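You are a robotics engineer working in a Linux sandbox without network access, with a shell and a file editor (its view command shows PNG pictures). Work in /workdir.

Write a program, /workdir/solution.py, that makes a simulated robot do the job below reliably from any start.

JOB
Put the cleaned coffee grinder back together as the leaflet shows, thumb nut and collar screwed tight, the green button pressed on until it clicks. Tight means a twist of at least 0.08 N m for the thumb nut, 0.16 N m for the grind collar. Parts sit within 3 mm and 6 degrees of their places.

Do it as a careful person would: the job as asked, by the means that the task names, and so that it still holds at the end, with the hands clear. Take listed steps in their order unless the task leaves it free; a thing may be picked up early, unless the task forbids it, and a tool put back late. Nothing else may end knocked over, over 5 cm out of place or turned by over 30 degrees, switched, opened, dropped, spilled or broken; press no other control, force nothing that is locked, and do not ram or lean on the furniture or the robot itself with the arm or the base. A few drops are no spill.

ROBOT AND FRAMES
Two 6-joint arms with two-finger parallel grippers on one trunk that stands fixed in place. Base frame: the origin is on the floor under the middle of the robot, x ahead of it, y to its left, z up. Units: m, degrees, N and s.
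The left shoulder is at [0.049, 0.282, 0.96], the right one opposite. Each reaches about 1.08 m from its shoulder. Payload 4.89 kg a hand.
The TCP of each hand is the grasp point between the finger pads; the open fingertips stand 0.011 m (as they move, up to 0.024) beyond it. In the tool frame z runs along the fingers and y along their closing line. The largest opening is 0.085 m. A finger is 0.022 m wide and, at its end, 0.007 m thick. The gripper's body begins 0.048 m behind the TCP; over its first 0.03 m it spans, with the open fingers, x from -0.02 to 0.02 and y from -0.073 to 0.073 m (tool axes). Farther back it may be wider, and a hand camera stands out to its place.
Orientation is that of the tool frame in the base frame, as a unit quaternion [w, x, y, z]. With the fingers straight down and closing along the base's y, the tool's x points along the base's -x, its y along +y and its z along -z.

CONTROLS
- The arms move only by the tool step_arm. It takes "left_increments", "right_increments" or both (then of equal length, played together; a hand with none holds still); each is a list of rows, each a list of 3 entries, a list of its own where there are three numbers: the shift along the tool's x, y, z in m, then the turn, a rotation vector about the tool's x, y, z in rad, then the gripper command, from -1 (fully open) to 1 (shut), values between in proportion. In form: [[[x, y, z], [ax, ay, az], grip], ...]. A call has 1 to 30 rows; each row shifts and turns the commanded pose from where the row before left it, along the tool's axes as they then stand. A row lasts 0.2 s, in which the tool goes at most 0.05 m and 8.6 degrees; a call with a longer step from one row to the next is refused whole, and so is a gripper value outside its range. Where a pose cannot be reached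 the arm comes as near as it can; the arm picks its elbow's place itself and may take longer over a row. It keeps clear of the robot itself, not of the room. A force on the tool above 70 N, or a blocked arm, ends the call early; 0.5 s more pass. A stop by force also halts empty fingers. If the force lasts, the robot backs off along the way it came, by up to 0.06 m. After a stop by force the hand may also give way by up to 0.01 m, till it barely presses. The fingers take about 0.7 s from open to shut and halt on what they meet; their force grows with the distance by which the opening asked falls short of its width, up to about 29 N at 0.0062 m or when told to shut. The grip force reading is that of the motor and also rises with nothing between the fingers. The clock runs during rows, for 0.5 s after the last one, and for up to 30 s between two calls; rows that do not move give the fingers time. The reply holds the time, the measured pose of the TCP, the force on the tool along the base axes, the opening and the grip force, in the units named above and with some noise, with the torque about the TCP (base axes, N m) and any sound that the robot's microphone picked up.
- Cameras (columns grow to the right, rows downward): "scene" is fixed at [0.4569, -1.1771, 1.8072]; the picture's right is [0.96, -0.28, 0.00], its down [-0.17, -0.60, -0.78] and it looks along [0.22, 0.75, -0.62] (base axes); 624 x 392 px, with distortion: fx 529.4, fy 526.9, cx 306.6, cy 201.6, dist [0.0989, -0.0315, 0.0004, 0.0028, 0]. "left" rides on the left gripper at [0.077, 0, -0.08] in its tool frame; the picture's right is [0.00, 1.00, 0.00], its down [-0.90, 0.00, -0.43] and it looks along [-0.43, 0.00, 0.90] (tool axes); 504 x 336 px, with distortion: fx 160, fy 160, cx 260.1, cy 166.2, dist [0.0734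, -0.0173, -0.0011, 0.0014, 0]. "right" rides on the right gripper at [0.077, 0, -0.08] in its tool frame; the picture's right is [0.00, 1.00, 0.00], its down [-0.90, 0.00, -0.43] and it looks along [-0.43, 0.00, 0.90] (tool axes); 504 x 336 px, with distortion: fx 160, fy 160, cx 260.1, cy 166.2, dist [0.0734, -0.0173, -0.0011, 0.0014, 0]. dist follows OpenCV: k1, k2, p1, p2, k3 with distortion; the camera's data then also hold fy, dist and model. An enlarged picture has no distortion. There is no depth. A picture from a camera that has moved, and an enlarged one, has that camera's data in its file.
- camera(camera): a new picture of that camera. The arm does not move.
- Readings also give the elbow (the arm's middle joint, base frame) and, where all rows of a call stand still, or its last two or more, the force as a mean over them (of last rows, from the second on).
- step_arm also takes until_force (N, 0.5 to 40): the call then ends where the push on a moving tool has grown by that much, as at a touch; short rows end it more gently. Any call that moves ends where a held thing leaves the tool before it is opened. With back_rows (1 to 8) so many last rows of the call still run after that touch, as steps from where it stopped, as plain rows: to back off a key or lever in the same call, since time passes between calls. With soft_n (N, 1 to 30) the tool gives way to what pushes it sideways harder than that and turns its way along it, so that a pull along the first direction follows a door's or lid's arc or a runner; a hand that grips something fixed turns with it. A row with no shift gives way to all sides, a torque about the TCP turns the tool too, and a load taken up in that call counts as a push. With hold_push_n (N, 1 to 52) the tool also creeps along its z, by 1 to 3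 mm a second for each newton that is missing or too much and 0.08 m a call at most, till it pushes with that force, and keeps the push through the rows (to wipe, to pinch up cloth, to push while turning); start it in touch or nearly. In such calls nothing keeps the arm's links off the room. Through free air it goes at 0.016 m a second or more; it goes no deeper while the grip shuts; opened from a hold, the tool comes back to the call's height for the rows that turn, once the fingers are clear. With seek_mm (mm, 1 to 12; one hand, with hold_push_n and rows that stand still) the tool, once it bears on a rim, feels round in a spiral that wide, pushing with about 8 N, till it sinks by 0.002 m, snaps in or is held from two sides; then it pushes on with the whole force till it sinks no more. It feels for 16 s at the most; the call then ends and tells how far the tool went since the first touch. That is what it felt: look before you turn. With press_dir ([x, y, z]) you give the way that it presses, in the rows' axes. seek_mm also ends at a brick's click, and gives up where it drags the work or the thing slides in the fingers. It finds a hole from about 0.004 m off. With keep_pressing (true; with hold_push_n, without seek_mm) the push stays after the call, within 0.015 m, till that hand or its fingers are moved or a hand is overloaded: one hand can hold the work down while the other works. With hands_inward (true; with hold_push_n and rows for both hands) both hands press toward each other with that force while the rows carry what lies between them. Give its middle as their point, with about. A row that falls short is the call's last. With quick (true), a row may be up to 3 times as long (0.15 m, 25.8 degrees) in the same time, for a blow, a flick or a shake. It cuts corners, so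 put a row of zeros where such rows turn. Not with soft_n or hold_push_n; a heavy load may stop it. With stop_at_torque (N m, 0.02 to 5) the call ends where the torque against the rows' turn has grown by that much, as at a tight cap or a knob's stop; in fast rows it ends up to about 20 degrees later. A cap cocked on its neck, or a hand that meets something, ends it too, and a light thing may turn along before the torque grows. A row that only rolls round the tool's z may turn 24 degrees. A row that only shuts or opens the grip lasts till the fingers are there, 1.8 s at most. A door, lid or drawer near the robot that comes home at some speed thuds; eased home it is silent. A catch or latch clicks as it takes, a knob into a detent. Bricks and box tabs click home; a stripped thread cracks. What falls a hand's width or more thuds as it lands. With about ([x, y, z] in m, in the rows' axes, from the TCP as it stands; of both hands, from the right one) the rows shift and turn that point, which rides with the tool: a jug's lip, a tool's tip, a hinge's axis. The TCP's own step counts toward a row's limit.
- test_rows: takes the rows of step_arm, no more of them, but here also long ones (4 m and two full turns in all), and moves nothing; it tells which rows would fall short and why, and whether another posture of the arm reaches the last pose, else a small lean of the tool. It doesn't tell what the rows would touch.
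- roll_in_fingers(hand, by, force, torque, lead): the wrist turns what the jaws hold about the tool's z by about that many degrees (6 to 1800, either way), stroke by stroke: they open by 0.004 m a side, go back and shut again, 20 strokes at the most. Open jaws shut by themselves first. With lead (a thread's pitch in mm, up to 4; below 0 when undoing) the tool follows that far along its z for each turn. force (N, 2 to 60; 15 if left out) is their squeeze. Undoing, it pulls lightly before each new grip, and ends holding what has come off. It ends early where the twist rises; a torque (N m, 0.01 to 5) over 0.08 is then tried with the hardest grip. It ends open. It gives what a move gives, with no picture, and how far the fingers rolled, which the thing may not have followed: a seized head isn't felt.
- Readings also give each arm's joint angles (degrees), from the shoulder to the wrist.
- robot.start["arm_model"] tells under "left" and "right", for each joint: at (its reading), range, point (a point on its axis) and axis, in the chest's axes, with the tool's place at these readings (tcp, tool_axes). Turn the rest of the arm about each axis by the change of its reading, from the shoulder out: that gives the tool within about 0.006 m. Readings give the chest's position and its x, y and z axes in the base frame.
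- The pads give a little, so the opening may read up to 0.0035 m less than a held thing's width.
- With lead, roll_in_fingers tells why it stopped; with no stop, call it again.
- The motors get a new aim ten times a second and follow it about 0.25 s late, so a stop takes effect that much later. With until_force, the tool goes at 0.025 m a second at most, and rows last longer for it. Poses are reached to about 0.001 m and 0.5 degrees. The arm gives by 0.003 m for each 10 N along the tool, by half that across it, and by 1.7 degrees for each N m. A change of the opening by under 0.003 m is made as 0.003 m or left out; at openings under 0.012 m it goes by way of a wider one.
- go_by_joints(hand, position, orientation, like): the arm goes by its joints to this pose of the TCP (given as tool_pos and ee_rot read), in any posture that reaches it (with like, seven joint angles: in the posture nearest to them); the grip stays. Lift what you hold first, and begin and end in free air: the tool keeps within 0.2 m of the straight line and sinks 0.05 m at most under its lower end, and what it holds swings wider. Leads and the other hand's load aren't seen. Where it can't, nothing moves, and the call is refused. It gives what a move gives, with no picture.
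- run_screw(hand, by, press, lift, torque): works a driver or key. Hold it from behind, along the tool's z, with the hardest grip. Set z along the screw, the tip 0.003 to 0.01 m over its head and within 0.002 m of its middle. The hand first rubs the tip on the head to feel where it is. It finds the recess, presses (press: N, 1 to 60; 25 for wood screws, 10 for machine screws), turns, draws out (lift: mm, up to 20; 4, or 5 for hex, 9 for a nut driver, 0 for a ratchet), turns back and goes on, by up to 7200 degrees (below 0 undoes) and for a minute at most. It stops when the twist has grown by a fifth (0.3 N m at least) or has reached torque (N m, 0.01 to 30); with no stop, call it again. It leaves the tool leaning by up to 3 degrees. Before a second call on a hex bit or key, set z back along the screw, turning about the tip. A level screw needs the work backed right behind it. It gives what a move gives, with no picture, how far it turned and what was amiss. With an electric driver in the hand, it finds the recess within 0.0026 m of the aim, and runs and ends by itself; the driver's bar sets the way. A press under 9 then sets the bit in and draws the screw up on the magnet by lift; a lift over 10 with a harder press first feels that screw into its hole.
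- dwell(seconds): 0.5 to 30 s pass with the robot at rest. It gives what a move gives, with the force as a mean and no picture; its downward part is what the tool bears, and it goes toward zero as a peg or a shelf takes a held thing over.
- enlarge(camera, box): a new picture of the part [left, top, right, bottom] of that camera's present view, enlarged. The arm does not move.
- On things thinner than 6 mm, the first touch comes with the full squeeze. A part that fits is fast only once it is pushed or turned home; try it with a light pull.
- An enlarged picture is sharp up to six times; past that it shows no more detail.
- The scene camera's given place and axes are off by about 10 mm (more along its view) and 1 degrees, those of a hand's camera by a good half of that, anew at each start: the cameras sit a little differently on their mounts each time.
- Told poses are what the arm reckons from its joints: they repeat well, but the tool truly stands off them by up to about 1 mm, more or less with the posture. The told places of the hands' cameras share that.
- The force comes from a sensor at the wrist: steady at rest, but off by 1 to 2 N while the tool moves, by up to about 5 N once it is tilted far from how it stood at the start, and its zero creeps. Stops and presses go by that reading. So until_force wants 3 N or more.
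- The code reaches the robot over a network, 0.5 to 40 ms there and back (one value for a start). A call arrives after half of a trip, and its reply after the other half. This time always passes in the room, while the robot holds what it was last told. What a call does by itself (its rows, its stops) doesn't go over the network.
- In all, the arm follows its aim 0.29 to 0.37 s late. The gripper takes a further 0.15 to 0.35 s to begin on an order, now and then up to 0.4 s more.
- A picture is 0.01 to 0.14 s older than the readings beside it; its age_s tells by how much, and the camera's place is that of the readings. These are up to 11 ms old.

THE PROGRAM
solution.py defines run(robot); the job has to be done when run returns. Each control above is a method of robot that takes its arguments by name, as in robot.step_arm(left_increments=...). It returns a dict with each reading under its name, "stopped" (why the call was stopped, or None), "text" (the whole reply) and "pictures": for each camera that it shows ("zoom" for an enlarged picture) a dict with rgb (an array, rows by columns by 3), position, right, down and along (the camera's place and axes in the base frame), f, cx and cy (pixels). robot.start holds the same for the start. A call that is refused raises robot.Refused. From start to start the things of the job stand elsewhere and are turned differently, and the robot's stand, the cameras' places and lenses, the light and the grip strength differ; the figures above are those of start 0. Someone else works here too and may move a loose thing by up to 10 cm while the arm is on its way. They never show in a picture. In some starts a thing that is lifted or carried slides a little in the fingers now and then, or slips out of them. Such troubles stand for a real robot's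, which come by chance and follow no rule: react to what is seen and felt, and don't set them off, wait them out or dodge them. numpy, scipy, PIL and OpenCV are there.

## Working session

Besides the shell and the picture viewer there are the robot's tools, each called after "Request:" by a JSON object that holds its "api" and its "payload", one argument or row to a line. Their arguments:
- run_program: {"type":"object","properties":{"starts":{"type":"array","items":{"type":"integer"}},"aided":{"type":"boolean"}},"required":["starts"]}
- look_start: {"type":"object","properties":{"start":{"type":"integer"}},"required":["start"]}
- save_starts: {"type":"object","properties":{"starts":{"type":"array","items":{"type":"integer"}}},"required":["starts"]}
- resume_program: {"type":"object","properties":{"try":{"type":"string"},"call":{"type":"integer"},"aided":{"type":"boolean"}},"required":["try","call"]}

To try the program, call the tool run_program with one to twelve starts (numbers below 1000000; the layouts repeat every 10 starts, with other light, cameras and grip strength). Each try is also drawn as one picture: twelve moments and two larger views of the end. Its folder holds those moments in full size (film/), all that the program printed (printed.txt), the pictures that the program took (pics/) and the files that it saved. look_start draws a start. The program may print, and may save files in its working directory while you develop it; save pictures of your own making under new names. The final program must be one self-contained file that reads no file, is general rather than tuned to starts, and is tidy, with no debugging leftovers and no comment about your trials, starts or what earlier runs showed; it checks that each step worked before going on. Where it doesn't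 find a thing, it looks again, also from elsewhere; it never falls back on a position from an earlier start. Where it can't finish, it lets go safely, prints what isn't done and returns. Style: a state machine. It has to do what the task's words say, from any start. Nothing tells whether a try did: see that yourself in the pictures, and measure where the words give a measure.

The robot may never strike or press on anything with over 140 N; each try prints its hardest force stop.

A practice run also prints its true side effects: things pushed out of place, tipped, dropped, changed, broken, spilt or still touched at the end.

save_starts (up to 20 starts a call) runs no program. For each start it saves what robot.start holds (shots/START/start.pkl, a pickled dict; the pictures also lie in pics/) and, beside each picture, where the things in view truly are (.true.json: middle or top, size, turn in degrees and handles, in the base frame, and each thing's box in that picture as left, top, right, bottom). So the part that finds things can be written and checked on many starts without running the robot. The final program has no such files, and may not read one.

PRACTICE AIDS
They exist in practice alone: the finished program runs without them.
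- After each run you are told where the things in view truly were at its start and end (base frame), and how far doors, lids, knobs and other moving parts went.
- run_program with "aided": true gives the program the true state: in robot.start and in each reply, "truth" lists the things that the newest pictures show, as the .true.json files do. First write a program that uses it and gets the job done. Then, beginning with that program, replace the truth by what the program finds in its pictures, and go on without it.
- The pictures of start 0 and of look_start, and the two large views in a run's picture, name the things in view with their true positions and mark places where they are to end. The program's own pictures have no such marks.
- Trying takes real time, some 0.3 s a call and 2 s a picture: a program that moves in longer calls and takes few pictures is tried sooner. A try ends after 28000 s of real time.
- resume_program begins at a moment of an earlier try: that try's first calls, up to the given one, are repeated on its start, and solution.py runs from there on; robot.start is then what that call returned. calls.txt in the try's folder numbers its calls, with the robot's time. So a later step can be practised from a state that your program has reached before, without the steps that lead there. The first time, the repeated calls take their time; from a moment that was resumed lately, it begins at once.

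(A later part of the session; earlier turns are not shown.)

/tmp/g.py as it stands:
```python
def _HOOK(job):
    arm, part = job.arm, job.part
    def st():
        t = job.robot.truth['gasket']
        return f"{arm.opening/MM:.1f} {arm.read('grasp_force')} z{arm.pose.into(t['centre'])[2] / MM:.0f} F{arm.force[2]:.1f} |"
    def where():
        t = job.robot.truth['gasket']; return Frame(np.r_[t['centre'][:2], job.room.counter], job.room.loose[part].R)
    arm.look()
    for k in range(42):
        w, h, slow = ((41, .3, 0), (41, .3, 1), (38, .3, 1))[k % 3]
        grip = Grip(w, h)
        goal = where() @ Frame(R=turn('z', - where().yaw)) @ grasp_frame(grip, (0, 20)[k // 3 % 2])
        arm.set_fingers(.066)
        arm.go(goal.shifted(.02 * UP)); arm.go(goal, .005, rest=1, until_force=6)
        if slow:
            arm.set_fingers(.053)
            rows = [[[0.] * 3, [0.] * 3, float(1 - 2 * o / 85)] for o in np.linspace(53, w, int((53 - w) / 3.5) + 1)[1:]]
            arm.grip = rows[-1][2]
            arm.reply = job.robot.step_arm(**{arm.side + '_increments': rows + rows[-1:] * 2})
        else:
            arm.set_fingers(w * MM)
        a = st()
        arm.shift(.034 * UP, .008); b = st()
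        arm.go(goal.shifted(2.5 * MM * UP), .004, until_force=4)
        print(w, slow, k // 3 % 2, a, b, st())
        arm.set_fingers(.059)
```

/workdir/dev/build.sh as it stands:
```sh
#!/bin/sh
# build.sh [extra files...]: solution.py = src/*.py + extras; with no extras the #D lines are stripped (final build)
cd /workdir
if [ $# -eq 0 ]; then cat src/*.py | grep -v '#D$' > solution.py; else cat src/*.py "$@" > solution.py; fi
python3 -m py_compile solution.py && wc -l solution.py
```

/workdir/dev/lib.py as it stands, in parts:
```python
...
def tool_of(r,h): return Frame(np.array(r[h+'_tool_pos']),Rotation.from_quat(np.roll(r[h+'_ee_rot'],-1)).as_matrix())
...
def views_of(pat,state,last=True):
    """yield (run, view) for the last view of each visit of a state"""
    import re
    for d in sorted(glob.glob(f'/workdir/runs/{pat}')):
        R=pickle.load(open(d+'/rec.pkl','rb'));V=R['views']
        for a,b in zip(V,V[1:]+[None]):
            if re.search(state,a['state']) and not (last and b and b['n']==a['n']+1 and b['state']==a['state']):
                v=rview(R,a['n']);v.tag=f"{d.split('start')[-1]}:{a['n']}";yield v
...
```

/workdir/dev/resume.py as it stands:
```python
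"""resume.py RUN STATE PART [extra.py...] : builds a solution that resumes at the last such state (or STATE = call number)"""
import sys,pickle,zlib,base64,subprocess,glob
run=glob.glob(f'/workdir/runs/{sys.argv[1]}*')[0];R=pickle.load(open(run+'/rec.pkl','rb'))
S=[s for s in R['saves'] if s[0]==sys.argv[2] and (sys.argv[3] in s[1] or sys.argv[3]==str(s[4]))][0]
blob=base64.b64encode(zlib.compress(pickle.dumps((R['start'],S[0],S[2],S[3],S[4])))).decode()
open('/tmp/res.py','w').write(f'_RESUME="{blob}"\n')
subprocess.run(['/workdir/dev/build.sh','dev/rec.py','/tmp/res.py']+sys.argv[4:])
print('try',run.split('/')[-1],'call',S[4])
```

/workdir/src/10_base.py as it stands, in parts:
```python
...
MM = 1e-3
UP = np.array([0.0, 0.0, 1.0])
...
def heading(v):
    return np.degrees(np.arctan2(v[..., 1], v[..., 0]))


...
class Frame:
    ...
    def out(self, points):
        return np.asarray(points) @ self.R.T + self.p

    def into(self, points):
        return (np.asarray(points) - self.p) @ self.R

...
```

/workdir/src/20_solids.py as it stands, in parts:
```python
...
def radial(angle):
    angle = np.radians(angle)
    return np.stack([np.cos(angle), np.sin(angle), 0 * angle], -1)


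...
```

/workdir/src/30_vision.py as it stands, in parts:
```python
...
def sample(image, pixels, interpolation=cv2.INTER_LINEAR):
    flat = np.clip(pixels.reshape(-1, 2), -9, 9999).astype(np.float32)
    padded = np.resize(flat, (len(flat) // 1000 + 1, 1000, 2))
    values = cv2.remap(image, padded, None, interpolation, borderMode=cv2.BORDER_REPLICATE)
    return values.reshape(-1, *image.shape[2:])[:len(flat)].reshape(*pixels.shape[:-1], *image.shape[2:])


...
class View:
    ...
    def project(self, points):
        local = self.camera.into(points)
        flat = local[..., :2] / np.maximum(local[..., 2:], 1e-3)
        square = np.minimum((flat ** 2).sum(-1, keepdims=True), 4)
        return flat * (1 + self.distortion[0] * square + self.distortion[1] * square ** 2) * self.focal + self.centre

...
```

```bash
cd /workdir; cat runs/022*/log.txt
```

```text
41 0 0 41.2 1.6 z17 F0.9 | 41.2 1.3 z17 F0.4 | 41.2 1.4 z17 F-0.1 |
41 1 0 39.6 2.0 z17 F0.5 | 39.6 1.7 z18 F-0.3 | 39.6 2.0 z18 F0.7 |
38 1 0 37.2 2.3 z18 F0.9 | 37.2 2.6 z18 F-0.4 | 37.2 2.2 z18 F0.1 |
   [107] stop: row 3 (left hand): the held thing left the tool
   [109] stop: row 8 (left hand): touch
41 0 1 39.3 2.5 z18 F2.2 | 41.6 0.2 z46 F0.0 | 41.6 0.1 z27 F0.7 |
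41 1 1 42.0 1.6 z20 F1.2 | 41.6 1.3 z20 F0.6 | 41.6 1.1 z21 F0.1 |
38 1 1 37.2 2.2 z20 F1.0 | 37.2 3.2 z20 F0.0 | 37.2 2.3 z20 F0.3 |
41 0 0 40.0 2.2 z16 F2.0 | 39.6 1.7 z17 F-0.3 | 39.6 1.5 z17 F0.6 |
   [140] stop: row 8 (left hand): touch
41 1 0 42.4 1.5 z17 F1.1 | 41.2 0.2 z52 F0.4 | 41.2 0.0 z29 F-0.1 |
38 1 0 38.0 2.4 z19 F2.2 | 37.6 2.1 z18 F0.5 | 37.6 2.6 z19 F0.4 |
41 0 1 41.2 2.1 z18 F0.7 | 41.2 0.9 z20 F-0.2 | 41.2 1.3 z20 F0.4 |
41 1 1 42.0 1.5 z19 F1.1 | 41.6 0.7 z22 F0.1 | 41.6 1.9 z22 F1.9 |
38 1 1 37.6 3.1 z19 F1.9 | 37.6 2.5 z20 F0.1 | 37.6 3.1 z20 F1.1 |
41 0 0 39.6 2.1 z17 F0.6 | 39.6 1.4 z18 F-0.2 | 40.0 1.5 z17 F0.7 |
41 1 0 42.0 1.7 z18 F0.9 | 41.6 1.2 z19 F-0.1 | 41.6 1.7 z19 F0.3 |
38 1 0 37.6 2.9 z18 F0.9 | 37.6 2.4 z18 F0.2 | 37.6 2.9 z18 F0.4 |
41 0 1 40.0 2.0 z19 F1.5 | 40.0 2.1 z19 F0.1 | 40.0 1.4 z19 F1.0 |
41 1 1 40.0 1.5 z20 F0.6 | 40.0 1.3 z20 F0.4 | 40.0 1.9 z21 F0.7 |
38 1 1 40.0 1.7 z19 F1.5 | 37.2 2.4 z22 F-0.2 | 37.2 2.8 z21 F1.0 |
41 0 0 41.6 1.1 z17 F1.2 | 41.6 1.1 z20 F-0.3 | 41.6 1.6 z20 F1.7 |
   [232] stop: row 8 (left hand): touch
41 1 0 40.0 1.5 z18 F0.9 | 39.6 0.0 z44 F-0.2 | 39.6 0.3 z28 F0.2 |
38 1 0 37.2 2.3 z17 F1.3 | 37.2 2.5 z17 F0.1 | 37.2 2.1 z17 F1.0 |
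   [247] stop: row 8 (left hand): touch
41 0 1 41.6 0.7 z19 F1.1 | 41.6 2.0 z23 F0.1 | 41.2 0.0 z25 F0.7 |
   [255] stop: row 8 (left hand): touch
41 1 1 41.2 2.3 z20 F0.9 | 40.8 0.1 z51 F0.8 | 40.8 0.3 z29 F1.7 |
38 1 1 38.7 2.2 z19 F1.1 | 38.7 1.2 z22 F0.5 | 38.7 1.8 z23 F3.4 |
   [270] stop: row 8 (left hand): touch
41 0 0 42.0 2.4 z17 F0.8 | 40.8 0.0 z44 F0.4 | 40.8 0.4 z28 F1.2 |
   [278] stop: row 9 (left hand): touch
41 1 0 42.0 1.6 z18 F1.6 | 41.2 0.1 z53 F0.2 | 41.2 0.0 z27 F1.4 |
38 1 0 38.4 2.0 z17 F1.5 | 38.0 1.6 z20 F0.0 | 37.6 2.5 z21 F0.7 |
   [293] stop: row 8 (left hand): touch
41 0 1 42.4 2.1 z19 F1.3 | 40.8 0.1 z52 F0.0 | 40.8 0.3 z28 F1.8 |
   [299] stop: row 4 (left hand): the held thing left the tool
   [301] stop: row 8 (left hand): touch
41 1 1 39.6 3.1 z20 F1.0 | 41.2 0.0 z52 F0.4 | 41.2 0.1 z29 F1.2 |
38 1 1 38.0 3.5 z20 F1.1 | 37.6 2.4 z23 F0.1 | 37.6 2.3 z22 F2.3 |
   [316] stop: row 8 (left hand): touch
41 0 0 42.8 3.3 z17 F1.1 | 40.8 2.0 z24 F-0.2 | 39.3 0.0 z28 F1.4 |
   [324] stop: row 8 (left hand): touch
41 1 0 42.8 2.3 z18 F1.0 | 41.6 0.0 z52 F0.0 | 41.6 0.1 z28 F1.1 |
38 1 0 38.7 3.6 z17 F1.4 | 38.4 2.6 z20 F0.2 | 38.4 1.6 z20 F1.4 |
   [339] stop: row 9 (left hand): touch
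41 0 1 41.6 2.6 z20 F0.8 | 40.4 0.9 z23 F0.7 | 40.8 1.3 z22 F0.9 |
   [347] stop: row 8 (left hand): touch
41 1 1 39.3 3.6 z19 F1.8 | 38.7 1.8 z24 F0.6 | 42.0 0.5 z23 F0.9 |
38 1 1 37.2 2.9 z19 F2.2 | 36.8 2.7 z20 F0.3 | 36.8 3.1 z21 F0.8 |
   [362] stop: row 8 (left hand): touch
41 0 0 42.0 2.1 z17 F1.1 | 41.6 1.9 z25 F0.4 | 40.8 0.3 z28 F1.7 |
41 1 0 40.8 1.1 z18 F1.0 | 40.4 1.2 z20 F0.2 | 40.4 1.9 z20 F1.5 |
38 1 0 37.2 2.3 z17 F0.9 | 37.2 2.6 z18 F0.6 | 37.2 2.3 z18 F1.0 |
   [385] stop: row 9 (left hand): touch
41 0 1 41.6 0.9 z20 F1.3 | 40.8 0.1 z52 F0.3 | 41.2 0.2 z30 F0.8 |
   [393] stop: row 9 (left hand): touch
41 1 1 41.2 1.2 z20 F0.6 | 41.6 0.4 z25 F0.3 | 41.2 1.3 z26 F0.6 |
38 1 1 36.0 3.4 z20 F1.3 | 38.4 2.5 z23 F0.1 | 38.4 2.1 z22 F2.2 |
```

```bash
cd /workdir; sed -i 's/((41, .3, 0), (41, .3, 1), (38, .3, 1))/((35, .3, 0), (35, .3, 1), (30, .3, 1))/' /tmp/g.py
python3 dev/resume.py 020 grasp gasket /tmp/g.py
```

```text
1760 solution.py
try 020_start3 call 79
```

Request:
{"api": "resume_program", "payload": {
  "try": "020_start3",
  "call": 79,
  "aided": true
}}

```text
start 3: the program ran to its end; ended at 709 s after 323 calls; force stops 0; side effects: none; picture: runs/023_start3/film.png
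truly, at the start (base frame, m): grinder body middle [0.736, -0.103, 0.917], turned -98.0 degrees; paddle wheel middle [0.943, -0.124, 0.828], turned -55.0 degrees; cone burr middle [0.801, 0.029, 0.831], turned -63.0 degrees; ring burr middle [0.92, 0.197, 0.835], turned 102.0 degrees; gasket middle [0.771, 0.264, 0.827], turned -87.0 degrees; bean hopper middle [0.674, -0.278, 0.864], turned -85.0 degrees; finger guard middle [0.936, 0.083, 0.849], turned 27.0 degrees; hopper lid middle [0.62, -0.617, 0.836], turned 76.0 degrees; grounds cup middle [0.905, 0.333, 0.857], turned -126.0 degrees; thumb nut middle [0.626, -0.383, 0.829], turned 29.0 degrees; grind collar middle [0.652, 0.098, 0.847], turned -73.0 degrees; start button middle [0.728, 0.167, 0.829], turned 28.0 degrees
truly, at the end (base frame, m): grinder body middle [0.736, -0.103, 0.917], turned -98.0 degrees; paddle wheel middle [0.943, -0.124, 0.828], turned -55.0 degrees; cone burr middle [0.801, 0.029, 0.831], turned -63.0 degrees; ring burr middle [0.92, 0.197, 0.835], turned 102.0 degrees; gasket middle [0.758, 0.141, 0.827], turned 79.0 degrees; bean hopper middle [0.674, -0.278, 0.864], turned -85.0 degrees; finger guard middle [0.936, 0.083, 0.849], turned 27.0 degrees; hopper lid middle [0.62, -0.617, 0.836], turned 76.0 degrees; grounds cup middle [0.906, 0.333, 0.857], turned -126.0 degrees; thumb nut middle [0.626, -0.383, 0.829], turned 29.0 degrees; grind collar middle [0.652, 0.098, 0.847], turned -73.0 degrees; start button middle [0.723, 0.164, 0.829], turned 25.0 degrees; top workshop drawer middle [0.772, 0.343, 0.693], slid to 0.0 (shut 0.0, open 0.306); top plan drawer middle [0.723, -0.074, 0.693], slid to 0.0 (shut 0.0, open 0.306); third plan drawer middle [0.723, -0.074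, 0.513], slid to 0.0 (shut 0.0, open 0.306)
truly, parts that move: top workshop drawer slides from 0 (shut) to 306 (open) mm: 0 at the start, 0 to 0 on the way, 0 at the end; top plan drawer slides from 0 (shut) to 306 (open) mm: 0 at the start, 0 to 0 on the way, 0 at the end; third plan drawer slides from 0 (shut) to 306 (open) mm: 0 at the start, 0 to 0 on the way, 0 at the end
last  calls 402 time 708.7 cpu 1
```

```bash
cd /workdir; grep -v touch runs/023*/log.txt | sort -s -k1,2
```

```text
   [108] stop: row 3 (left hand): the held thing left the tool
   [115] stop: row 7 (left hand): the held thing left the tool
   [123] stop: row 7 (left hand): the held thing left the tool
   [130] stop: row 3 (left hand): the held thing left the tool
   [147] stop: row 3 (left hand): the held thing left the tool
   [222] stop: row 3 (left hand): the held thing left the tool
   [230] stop: row 7 (left hand): the held thing left the tool
   [245] stop: row 3 (left hand): the held thing left the tool
30 1 0 29.6 6.8 z26 F12.4 | 27.6 0.2 z26 F-0.3 | 27.2 0.0 z26 F2.8 |
30 1 1 30.0 0.9 z26 F9.3 | 29.6 0.2 z27 F-0.3 | 30.0 0.0 z27 F1.7 |
30 1 0 30.8 12.0 z27 F6.8 | 30.8 0.2 z29 F-0.1 | 30.8 0.1 z28 F1.3 |
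30 1 1 31.6 5.8 z29 F11.3 | 29.6 0.1 z29 F-0.3 | 30.0 0.4 z29 F1.0 |
30 1 0 30.0 7.4 z18 F2.1 | 30.0 7.4 z19 F0.2 | 30.0 7.2 z19 F0.6 |
30 1 1 29.6 7.7 z20 F1.1 | 29.6 8.4 z21 F0.2 | 29.6 7.1 z21 F0.7 |
30 1 0 30.0 7.5 z21 F4.4 | 29.6 7.9 z21 F0.4 | 30.0 7.8 z21 F1.9 |
30 1 1 29.6 8.1 z21 F1.8 | 29.6 7.6 z22 F0.3 | 29.6 7.6 z22 F1.3 |
30 1 0 30.0 7.6 z19 F2.2 | 30.0 7.5 z19 F0.1 | 30.0 7.5 z19 F0.7 |
30 1 1 30.0 7.4 z21 F1.6 | 30.0 7.1 z22 F0.1 | 30.0 7.3 z22 F0.7 |
30 1 0 30.8 6.3 z18 F1.5 | 30.8 6.1 z18 F0.2 | 30.8 6.4 z18 F0.8 |
30 1 1 30.0 8.0 z20 F1.5 | 30.0 7.7 z20 F0.1 | 30.0 7.4 z21 F0.9 |
30 1 0 30.0 7.6 z19 F2.5 | 30.0 6.9 z20 F0.0 | 30.0 7.4 z19 F1.5 |
30 1 1 30.0 7.6 z21 F1.3 | 30.0 7.2 z21 F0.2 | 30.0 7.8 z21 F0.7 |
35 0 0 45.6 37.4 z19 F4.5 | 44.9 37.8 z21 F-0.2 | 44.9 37.8 z21 F1.0 |
35 0 1 36.0 3.3 z24 F7.9 | 34.8 0.0 z26 F-0.6 | 34.8 0.6 z25 F1.7 |
35 0 0 35.6 0.1 z26 F7.7 | 35.6 0.2 z28 F0.1 | 35.6 0.3 z27 F2.4 |
35 0 1 36.4 4.8 z27 F7.4 | 34.8 0.0 z28 F-0.5 | 34.8 0.5 z28 F1.9 |
35 0 0 36.0 2.5 z26 F4.3 | 35.2 0.0 z29 F0.5 | 35.2 0.5 z28 F1.4 |
35 0 1 35.6 3.9 z21 F1.4 | 35.6 3.1 z22 F0.7 | 35.6 2.6 z22 F0.5 |
35 0 0 34.8 3.7 z18 F1.9 | 34.5 3.4 z19 F0.3 | 34.5 3.4 z19 F0.7 |
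35 0 1 40.4 5.8 z21 F2.1 | 35.6 3.0 z21 F0.6 | 36.4 3.5 z22 F1.3 |
35 0 0 34.1 3.7 z17 F1.6 | 34.1 3.5 z18 F0.1 | 34.1 3.7 z17 F0.7 |
35 0 1 35.6 2.5 z21 F1.8 | 36.0 2.2 z21 F0.3 | 35.6 2.9 z22 F1.9 |
35 0 0 35.6 3.2 z18 F1.4 | 35.6 3.4 z19 F0.1 | 35.6 3.2 z19 F0.7 |
35 0 1 33.1 4.8 z20 F2.3 | 33.1 4.4 z21 F0.4 | 33.1 4.6 z21 F0.3 |
35 0 0 35.6 3.8 z17 F2.2 | 35.6 2.9 z17 F0.4 | 35.6 3.3 z18 F1.0 |
35 0 1 35.6 2.9 z21 F2.3 | 35.6 3.2 z21 F0.6 | 35.6 2.8 z20 F1.0 |
35 1 0 49.1 33.9 z18 F2.0 | 48.8 32.3 z19 F-0.4 | 30.0 16.2 z26 F3.6 |
35 1 1 34.5 0.1 z25 F7.4 | 34.1 0.0 z26 F0.3 | 34.1 0.5 z26 F1.3 |
35 1 0 35.6 1.5 z25 F4.8 | 34.8 0.0 z28 F0.5 | 34.8 0.5 z27 F1.6 |
35 1 1 37.2 7.1 z28 F12.7 | 35.2 0.0 z29 F0.2 | 35.2 0.6 z29 F1.4 |
35 1 0 35.6 1.9 z25 F4.0 | 34.8 0.1 z28 F0.2 | 34.8 0.5 z28 F1.1 |
35 1 1 33.5 4.3 z20 F1.4 | 33.5 4.3 z21 F-0.2 | 33.5 3.5 z21 F0.9 |
35 1 0 33.1 4.3 z17 F1.3 | 34.8 3.3 z22 F0.4 | 34.8 3.2 z22 F1.9 |
35 1 1 34.1 4.0 z20 F1.7 | 34.1 3.8 z20 F-0.3 | 34.1 3.9 z21 F1.0 |
35 1 0 34.5 4.2 z17 F1.6 | 34.1 3.7 z18 F0.5 | 34.1 4.2 z18 F0.6 |
35 1 1 35.6 2.8 z20 F1.2 | 35.6 2.8 z21 F0.2 | 35.6 3.0 z21 F0.7 |
35 1 0 34.5 3.8 z18 F2.1 | 34.5 4.0 z19 F0.4 | 34.5 3.9 z19 F0.9 |
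35 1 1 34.8 3.9 z20 F1.3 | 34.8 4.1 z20 F0.5 | 34.8 3.8 z21 F0.9 |
35 1 0 34.1 3.2 z17 F0.7 | 34.1 3.8 z18 F0.3 | 34.1 3.7 z18 F1.1 |
35 1 1 34.1 3.7 z20 F1.9 | 34.1 3.9 z22 F0.3 | 34.1 3.4 z21 F1.1 |
```

```bash
cd /workdir; dev/py <<'E'
for run in ('021','022','023'):
    L=rec(run)['log'];print(run)
    for a,b,c in zip(L,L[1:],L[2:]):
        if a['call']=='step_arm' and a['args'].get('until_force')==6:
            ts=[[t for t in e['reply']['truth'] if t['name']=='gasket'][0] for e in (a,b,c)]
            T=tool_of(a['reply'],'left')
            print(a['n'],round(a['reply']['time_s']),T.into(ts[0]['centre'])[:2].round(4)/MM,'yaw',[round(t['yaw']) for t in ts],round(85*(1-b['args']['left_increments'][-1][2])/2),len(b['args']['left_increments']),b['reply']['left_grip_width'],b['reply']['left_grasp_force'],'|',c['reply']['left_grasp_force'],round(tool_of(c['reply'],'left').into(ts[2]['centre'])[2]/MM))
E
```

```text
021
83 151 [ 0.6 -0.1] yaw [-87, -87, -87] 40 3 0.0404 1.9 | 1.7 18
93 166 [-0.5 -0. ] yaw [-87, -87, -87] 40 3 0.0393 2.7 | 1.7 19
103 182 [-0.4  0.1] yaw [-87, -87, -87] 40 3 0.0404 1.7 | 2.5 19
113 198 [-0.2 -0.2] yaw [-86, -86, -86] 40 3 0.0408 1.4 | 1.4 20
123 214 [-0.4  0.2] yaw [-86, -86, -86] 40 3 0.0404 1.1 | 1.9 17
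133 229 [0.6 0.3] yaw [-85, -85, -85] 36 3 0.0368 0.0 | 0.0 62
143 246 [0.1 0.1] yaw [-84, -84, -84] 36 3 0.0348 3.8 | 3.5 21
153 262 [-0.5 -0.3] yaw [-82, -81, -81] 36 3 0.036 2.7 | 2.9 18
163 279 [-0.6 -0.2] yaw [-80, -79, -79] 33 3 0.0345 4.4 | 3.4 21
173 294 [  0.4 -17.7] yaw [-79, -78, -78] 0 3 0.0123 37.8 | 38.4 20
183 310 [  0.4 -23.3] yaw [-79, -79, -79] 8 3 0.0123 23.1 | 22.6 20
022
83 150 [ 0.9 -0.6] yaw [-87, -87, -87] 41 3 0.0412 1.6 | 1.3 17
90 162 [ 0.2 -0.1] yaw [-87, -87, -87] 53 3 0.0532 0.0 | 2.0 17
98 175 [0.6 0.5] yaw [-86, -86, -86] 53 3 0.0536 0.1 | 2.3 18
106 189 [5.4 0.4] yaw [-87, -93, -93] 41 3 0.0393 2.5 | 0.2 46
113 201 [ 5.4 -0.2] yaw [-91, -91, -92] 53 3 0.0528 0.0 | 1.6 20
121 214 [ 5.1 -0.1] yaw [-91, -91, -91] 53 3 0.0536 0.0 | 2.2 20
129 228 [-0.8 -0.3] yaw [-91, -91, -91] 41 3 0.04 2.2 | 1.7 17
136 239 [ 0.7 -0.1] yaw [-91, -91, -91] 53 3 0.0536 0.1 | 1.5 17
144 253 [0.1 0.3] yaw [-91, -91, -91] 53 3 0.0532 0.1 | 2.4 19
152 266 [4.7 0.3] yaw [-92, -92, -92] 41 3 0.0412 2.1 | 0.9 20
159 278 [5.4 0.1] yaw [-93, -93, -93] 53 3 0.0532 0.0 | 1.5 19
167 291 [5.7 0.7] yaw [-93, -93, -93] 53 3 0.0536 0.0 | 3.1 19
175 304 [0.1 0.1] yaw [-93, -93, -93] 41 3 0.0396 2.1 | 1.4 18
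182 316 [ 0.4 -0.3] yaw [-93, -93, -93] 53 3 0.0536 0.1 | 1.7 18
190 329 [ 0.3 -0.3] yaw [-93, -93, -93] 53 3 0.0536 0.1 | 2.9 18
198 344 [ 5.1 -0. ] yaw [-94, -95, -95] 41 3 0.04 2.0 | 2.1 19
205 356 [ 5.2 -0.2] yaw [-96, -96, -96] 53 3 0.0528 0.0 | 1.5 20
213 369 [5.7 0.9] yaw [-97, -97, -98] 53 3 0.0532 0.1 | 1.7 19
221 383 [-1.1  0.4] yaw [-100, -100, -100] 41 3 0.0416 1.1 | 1.1 20
228 395 [-0.3 -0.2] yaw [-101, -101, -101] 53 3 0.0536 0.1 | 1.5 18
236 409 [-0.3 -0.5] yaw [-99, -99, -100] 53 3 0.0536 0.0 | 2.3 17
244 423 [ 5.1 -0.1] yaw [-101, -101, -101] 41 3 0.0416 0.7 | 2.0 23
251 435 [5.5 0.1] yaw [-101, -101, -101] 53 3 0.0528 0.1 | 2.3 20
259 449 [5.3 0.2] yaw [-102, -102, -101] 53 3 0.0536 0.0 | 2.2 19
267 464 [ 0.7 -0.3] yaw [-102, -102, -102] 41 3 0.042 2.4 | 0.0 44
274 475 [ 0.2 -0.4] yaw [-102, -102, -102] 53 3 0.0528 0.1 | 1.6 18
282 489 [-0.3 -0.4] yaw [-102, -102, -101] 53 3 0.0532 0.0 | 2.0 17
290 503 [ 4.3 -0. ] yaw [-102, -101, -101] 41 3 0.0424 2.1 | 0.1 52
297 514 [ 4.9 -0. ] yaw [-101, -101, -101] 53 3 0.0536 0.0 | 3.1 20
305 527 [ 5.2 -0.5] yaw [-101, -101, -102] 53 3 0.0532 0.0 | 3.5 20
313 541 [ 0.1 -0.3] yaw [-101, -102, -102] 41 3 0.0428 3.3 | 2.0 24
320 553 [-0.  -0.4] yaw [-102, -102, -102] 53 3 0.0536 0.1 | 2.3 18
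328 566 [0.2 0.4] yaw [-101, -101, -102] 53 3 0.0536 0.0 | 3.6 17
336 581 [ 5.5 -0.2] yaw [-101, -101, -101] 41 3 0.0416 2.6 | 0.9 23
343 593 [4.5 0.7] yaw [-101, -101, -102] 53 3 0.0528 0.1 | 3.6 19
351 606 [5.8 0.5] yaw [-101, -101, -101] 53 3 0.0528 0.1 | 2.9 19
359 620 [0.6 0.1] yaw [-101, -101, -101] 41 3 0.042 2.1 | 1.9 25
366 631 [0.3 0.1] yaw [-98, -98, -99] 53 3 0.0528 0.1 | 1.1 18
374 645 [-0.9 -0. ] yaw [-100, -100, -101] 53 3 0.0536 0.2 | 2.3 17
382 660 [5.1 0.8] yaw [-101, -101, -101] 41 3 0.0416 0.9 | 0.1 52
389 671 [ 5.5 -0.2] yaw [-101, -101, -101] 53 3 0.0528 0.0 | 1.2 20
397 684 [ 5.4 -0.8] yaw [-101, -101, -101] 53 3 0.0532 0.0 | 3.4 20
023
83 150 [1.3 0.1] yaw [-87, -86, -86] 35 3 0.0456 37.4 | 37.8 21
90 162 [  1.9 -13.8] yaw [-86, -86, -86] 53 3 0.0543 1.2 | 33.9 18
98 176 [  2.7 -12.8] yaw [-85, -85, -85] 53 3 0.0543 2.0 | 6.8 26
106 192 [  2.8 -13.7] yaw [-90, -89, -90] 35 3 0.036 3.3 | 0.0 26
113 202 [  3.  -12.5] yaw [-89, -89, -89] 53 3 0.054 2.2 | 0.1 25
121 216 [  3.1 -12.8] yaw [-90, -90, -89] 53 3 0.0543 3.0 | 0.9 26
129 231 [  4.1 -11.5] yaw [-82, -82, -82] 35 3 0.0356 0.1 | 0.2 28
136 243 [  4.6 -12.1] yaw [-82, -82, -82] 53 3 0.054 2.4 | 1.5 25
144 257 [  4.2 -12.4] yaw [-81, -81, -81] 53 3 0.054 2.7 | 12.0 27
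152 270 [  4.3 -13.6] yaw [-89, -88, -89] 35 3 0.0364 4.8 | 0.0 28
159 282 [  4.  -12.1] yaw [-89, -89, -88] 53 3 0.0543 5.1 | 7.1 28
167 295 [  4.3 -12.6] yaw [-89, -89, -89] 53 3 0.0549 4.2 | 5.8 29
175 309 [  4.9 -11.2] yaw [-80, -80, -80] 35 3 0.036 2.5 | 0.0 29
182 320 [  4.6 -11.3] yaw [-80, -81, -81] 53 3 0.0543 2.8 | 1.9 25
190 334 [ 8.1 -7.8] yaw [-78, -78, -79] 53 3 0.0528 0.0 | 7.4 18
198 349 [4.5 0.4] yaw [-78, -79, -79] 35 3 0.0356 3.9 | 3.1 22
205 360 [ 5.2 -0.1] yaw [-79, -79, -79] 53 3 0.0536 0.0 | 4.3 20
213 374 [5.6 0. ] yaw [-77, -77, -78] 53 3 0.0532 0.0 | 7.7 20
221 388 [ 0.2 -0.3] yaw [-79, -79, -79] 35 3 0.0348 3.7 | 3.4 19
228 400 [ 0.6 -0.6] yaw [-79, -79, -79] 53 3 0.0536 0.0 | 4.3 17
236 415 [-0.3  0.9] yaw [-79, -79, -79] 53 3 0.0528 0.0 | 7.5 21Traceback (most recent call last):
  File "/workdir/dev/_tmp4945.py", line 6, in <module>
    ts=[[t for t in e['reply']['truth'] if t['name']=='gasket'][0] for e in (a,b,c)]
        ~~~~~~~~~~~~~~~~~~~~~~~~~~~~~~~~~~~~~~~~~~~~~~~~~~~~~~~^^^
IndexError: list index out of range
```

```bash
cd /workdir
dev/py <<'E'
F=[]
for v in views_of('020*','show',False):
    if v.d['n'] in (30,119,211,194,160,142):
        f=v.job.held;p=v.job.part;eye=f.into(v.camera.p);side=radial(heading(eye)+90)
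        half=max(p.radius,p.height/2)/MM*1.2;s=240/half;mid=p.height/MM/2
        r,z=np.meshgrid((np.arange(480)-240)/s,mid-(np.arange(480)-240)/s)
        im=sample(v.image,v.project(f.out((r[...,None]*side+z[...,None]*UP)*MM)),cv2.INTER_CUBIC)
        im=np.ascontiguousarray((255*(np.clip(im,0,255)/255)**.5).astype(np.uint8)[:,:,::-1]);st=5 if half<40 else 10
        for a in range(-60,61,st):
            for b in range(0,91,st): cv2.circle(im,(round(240+a*s),round(240-(b-mid)*s)),1,(0,255,255),-1)
        for b in range(0,91,st): cv2.putText(im,str(b),(2,round(244-(b-mid)*s)),0,.4,(0,255,255))
        cv2.putText(im,f'{eye/MM}',(150,15),0,.5,(0,255,255));F.append(im)
cv2.imwrite('/tmp/m.png',np.vstack([np.hstack(F[:3]),np.hstack(F[3:])]))
E
```

```text
(no output)
```

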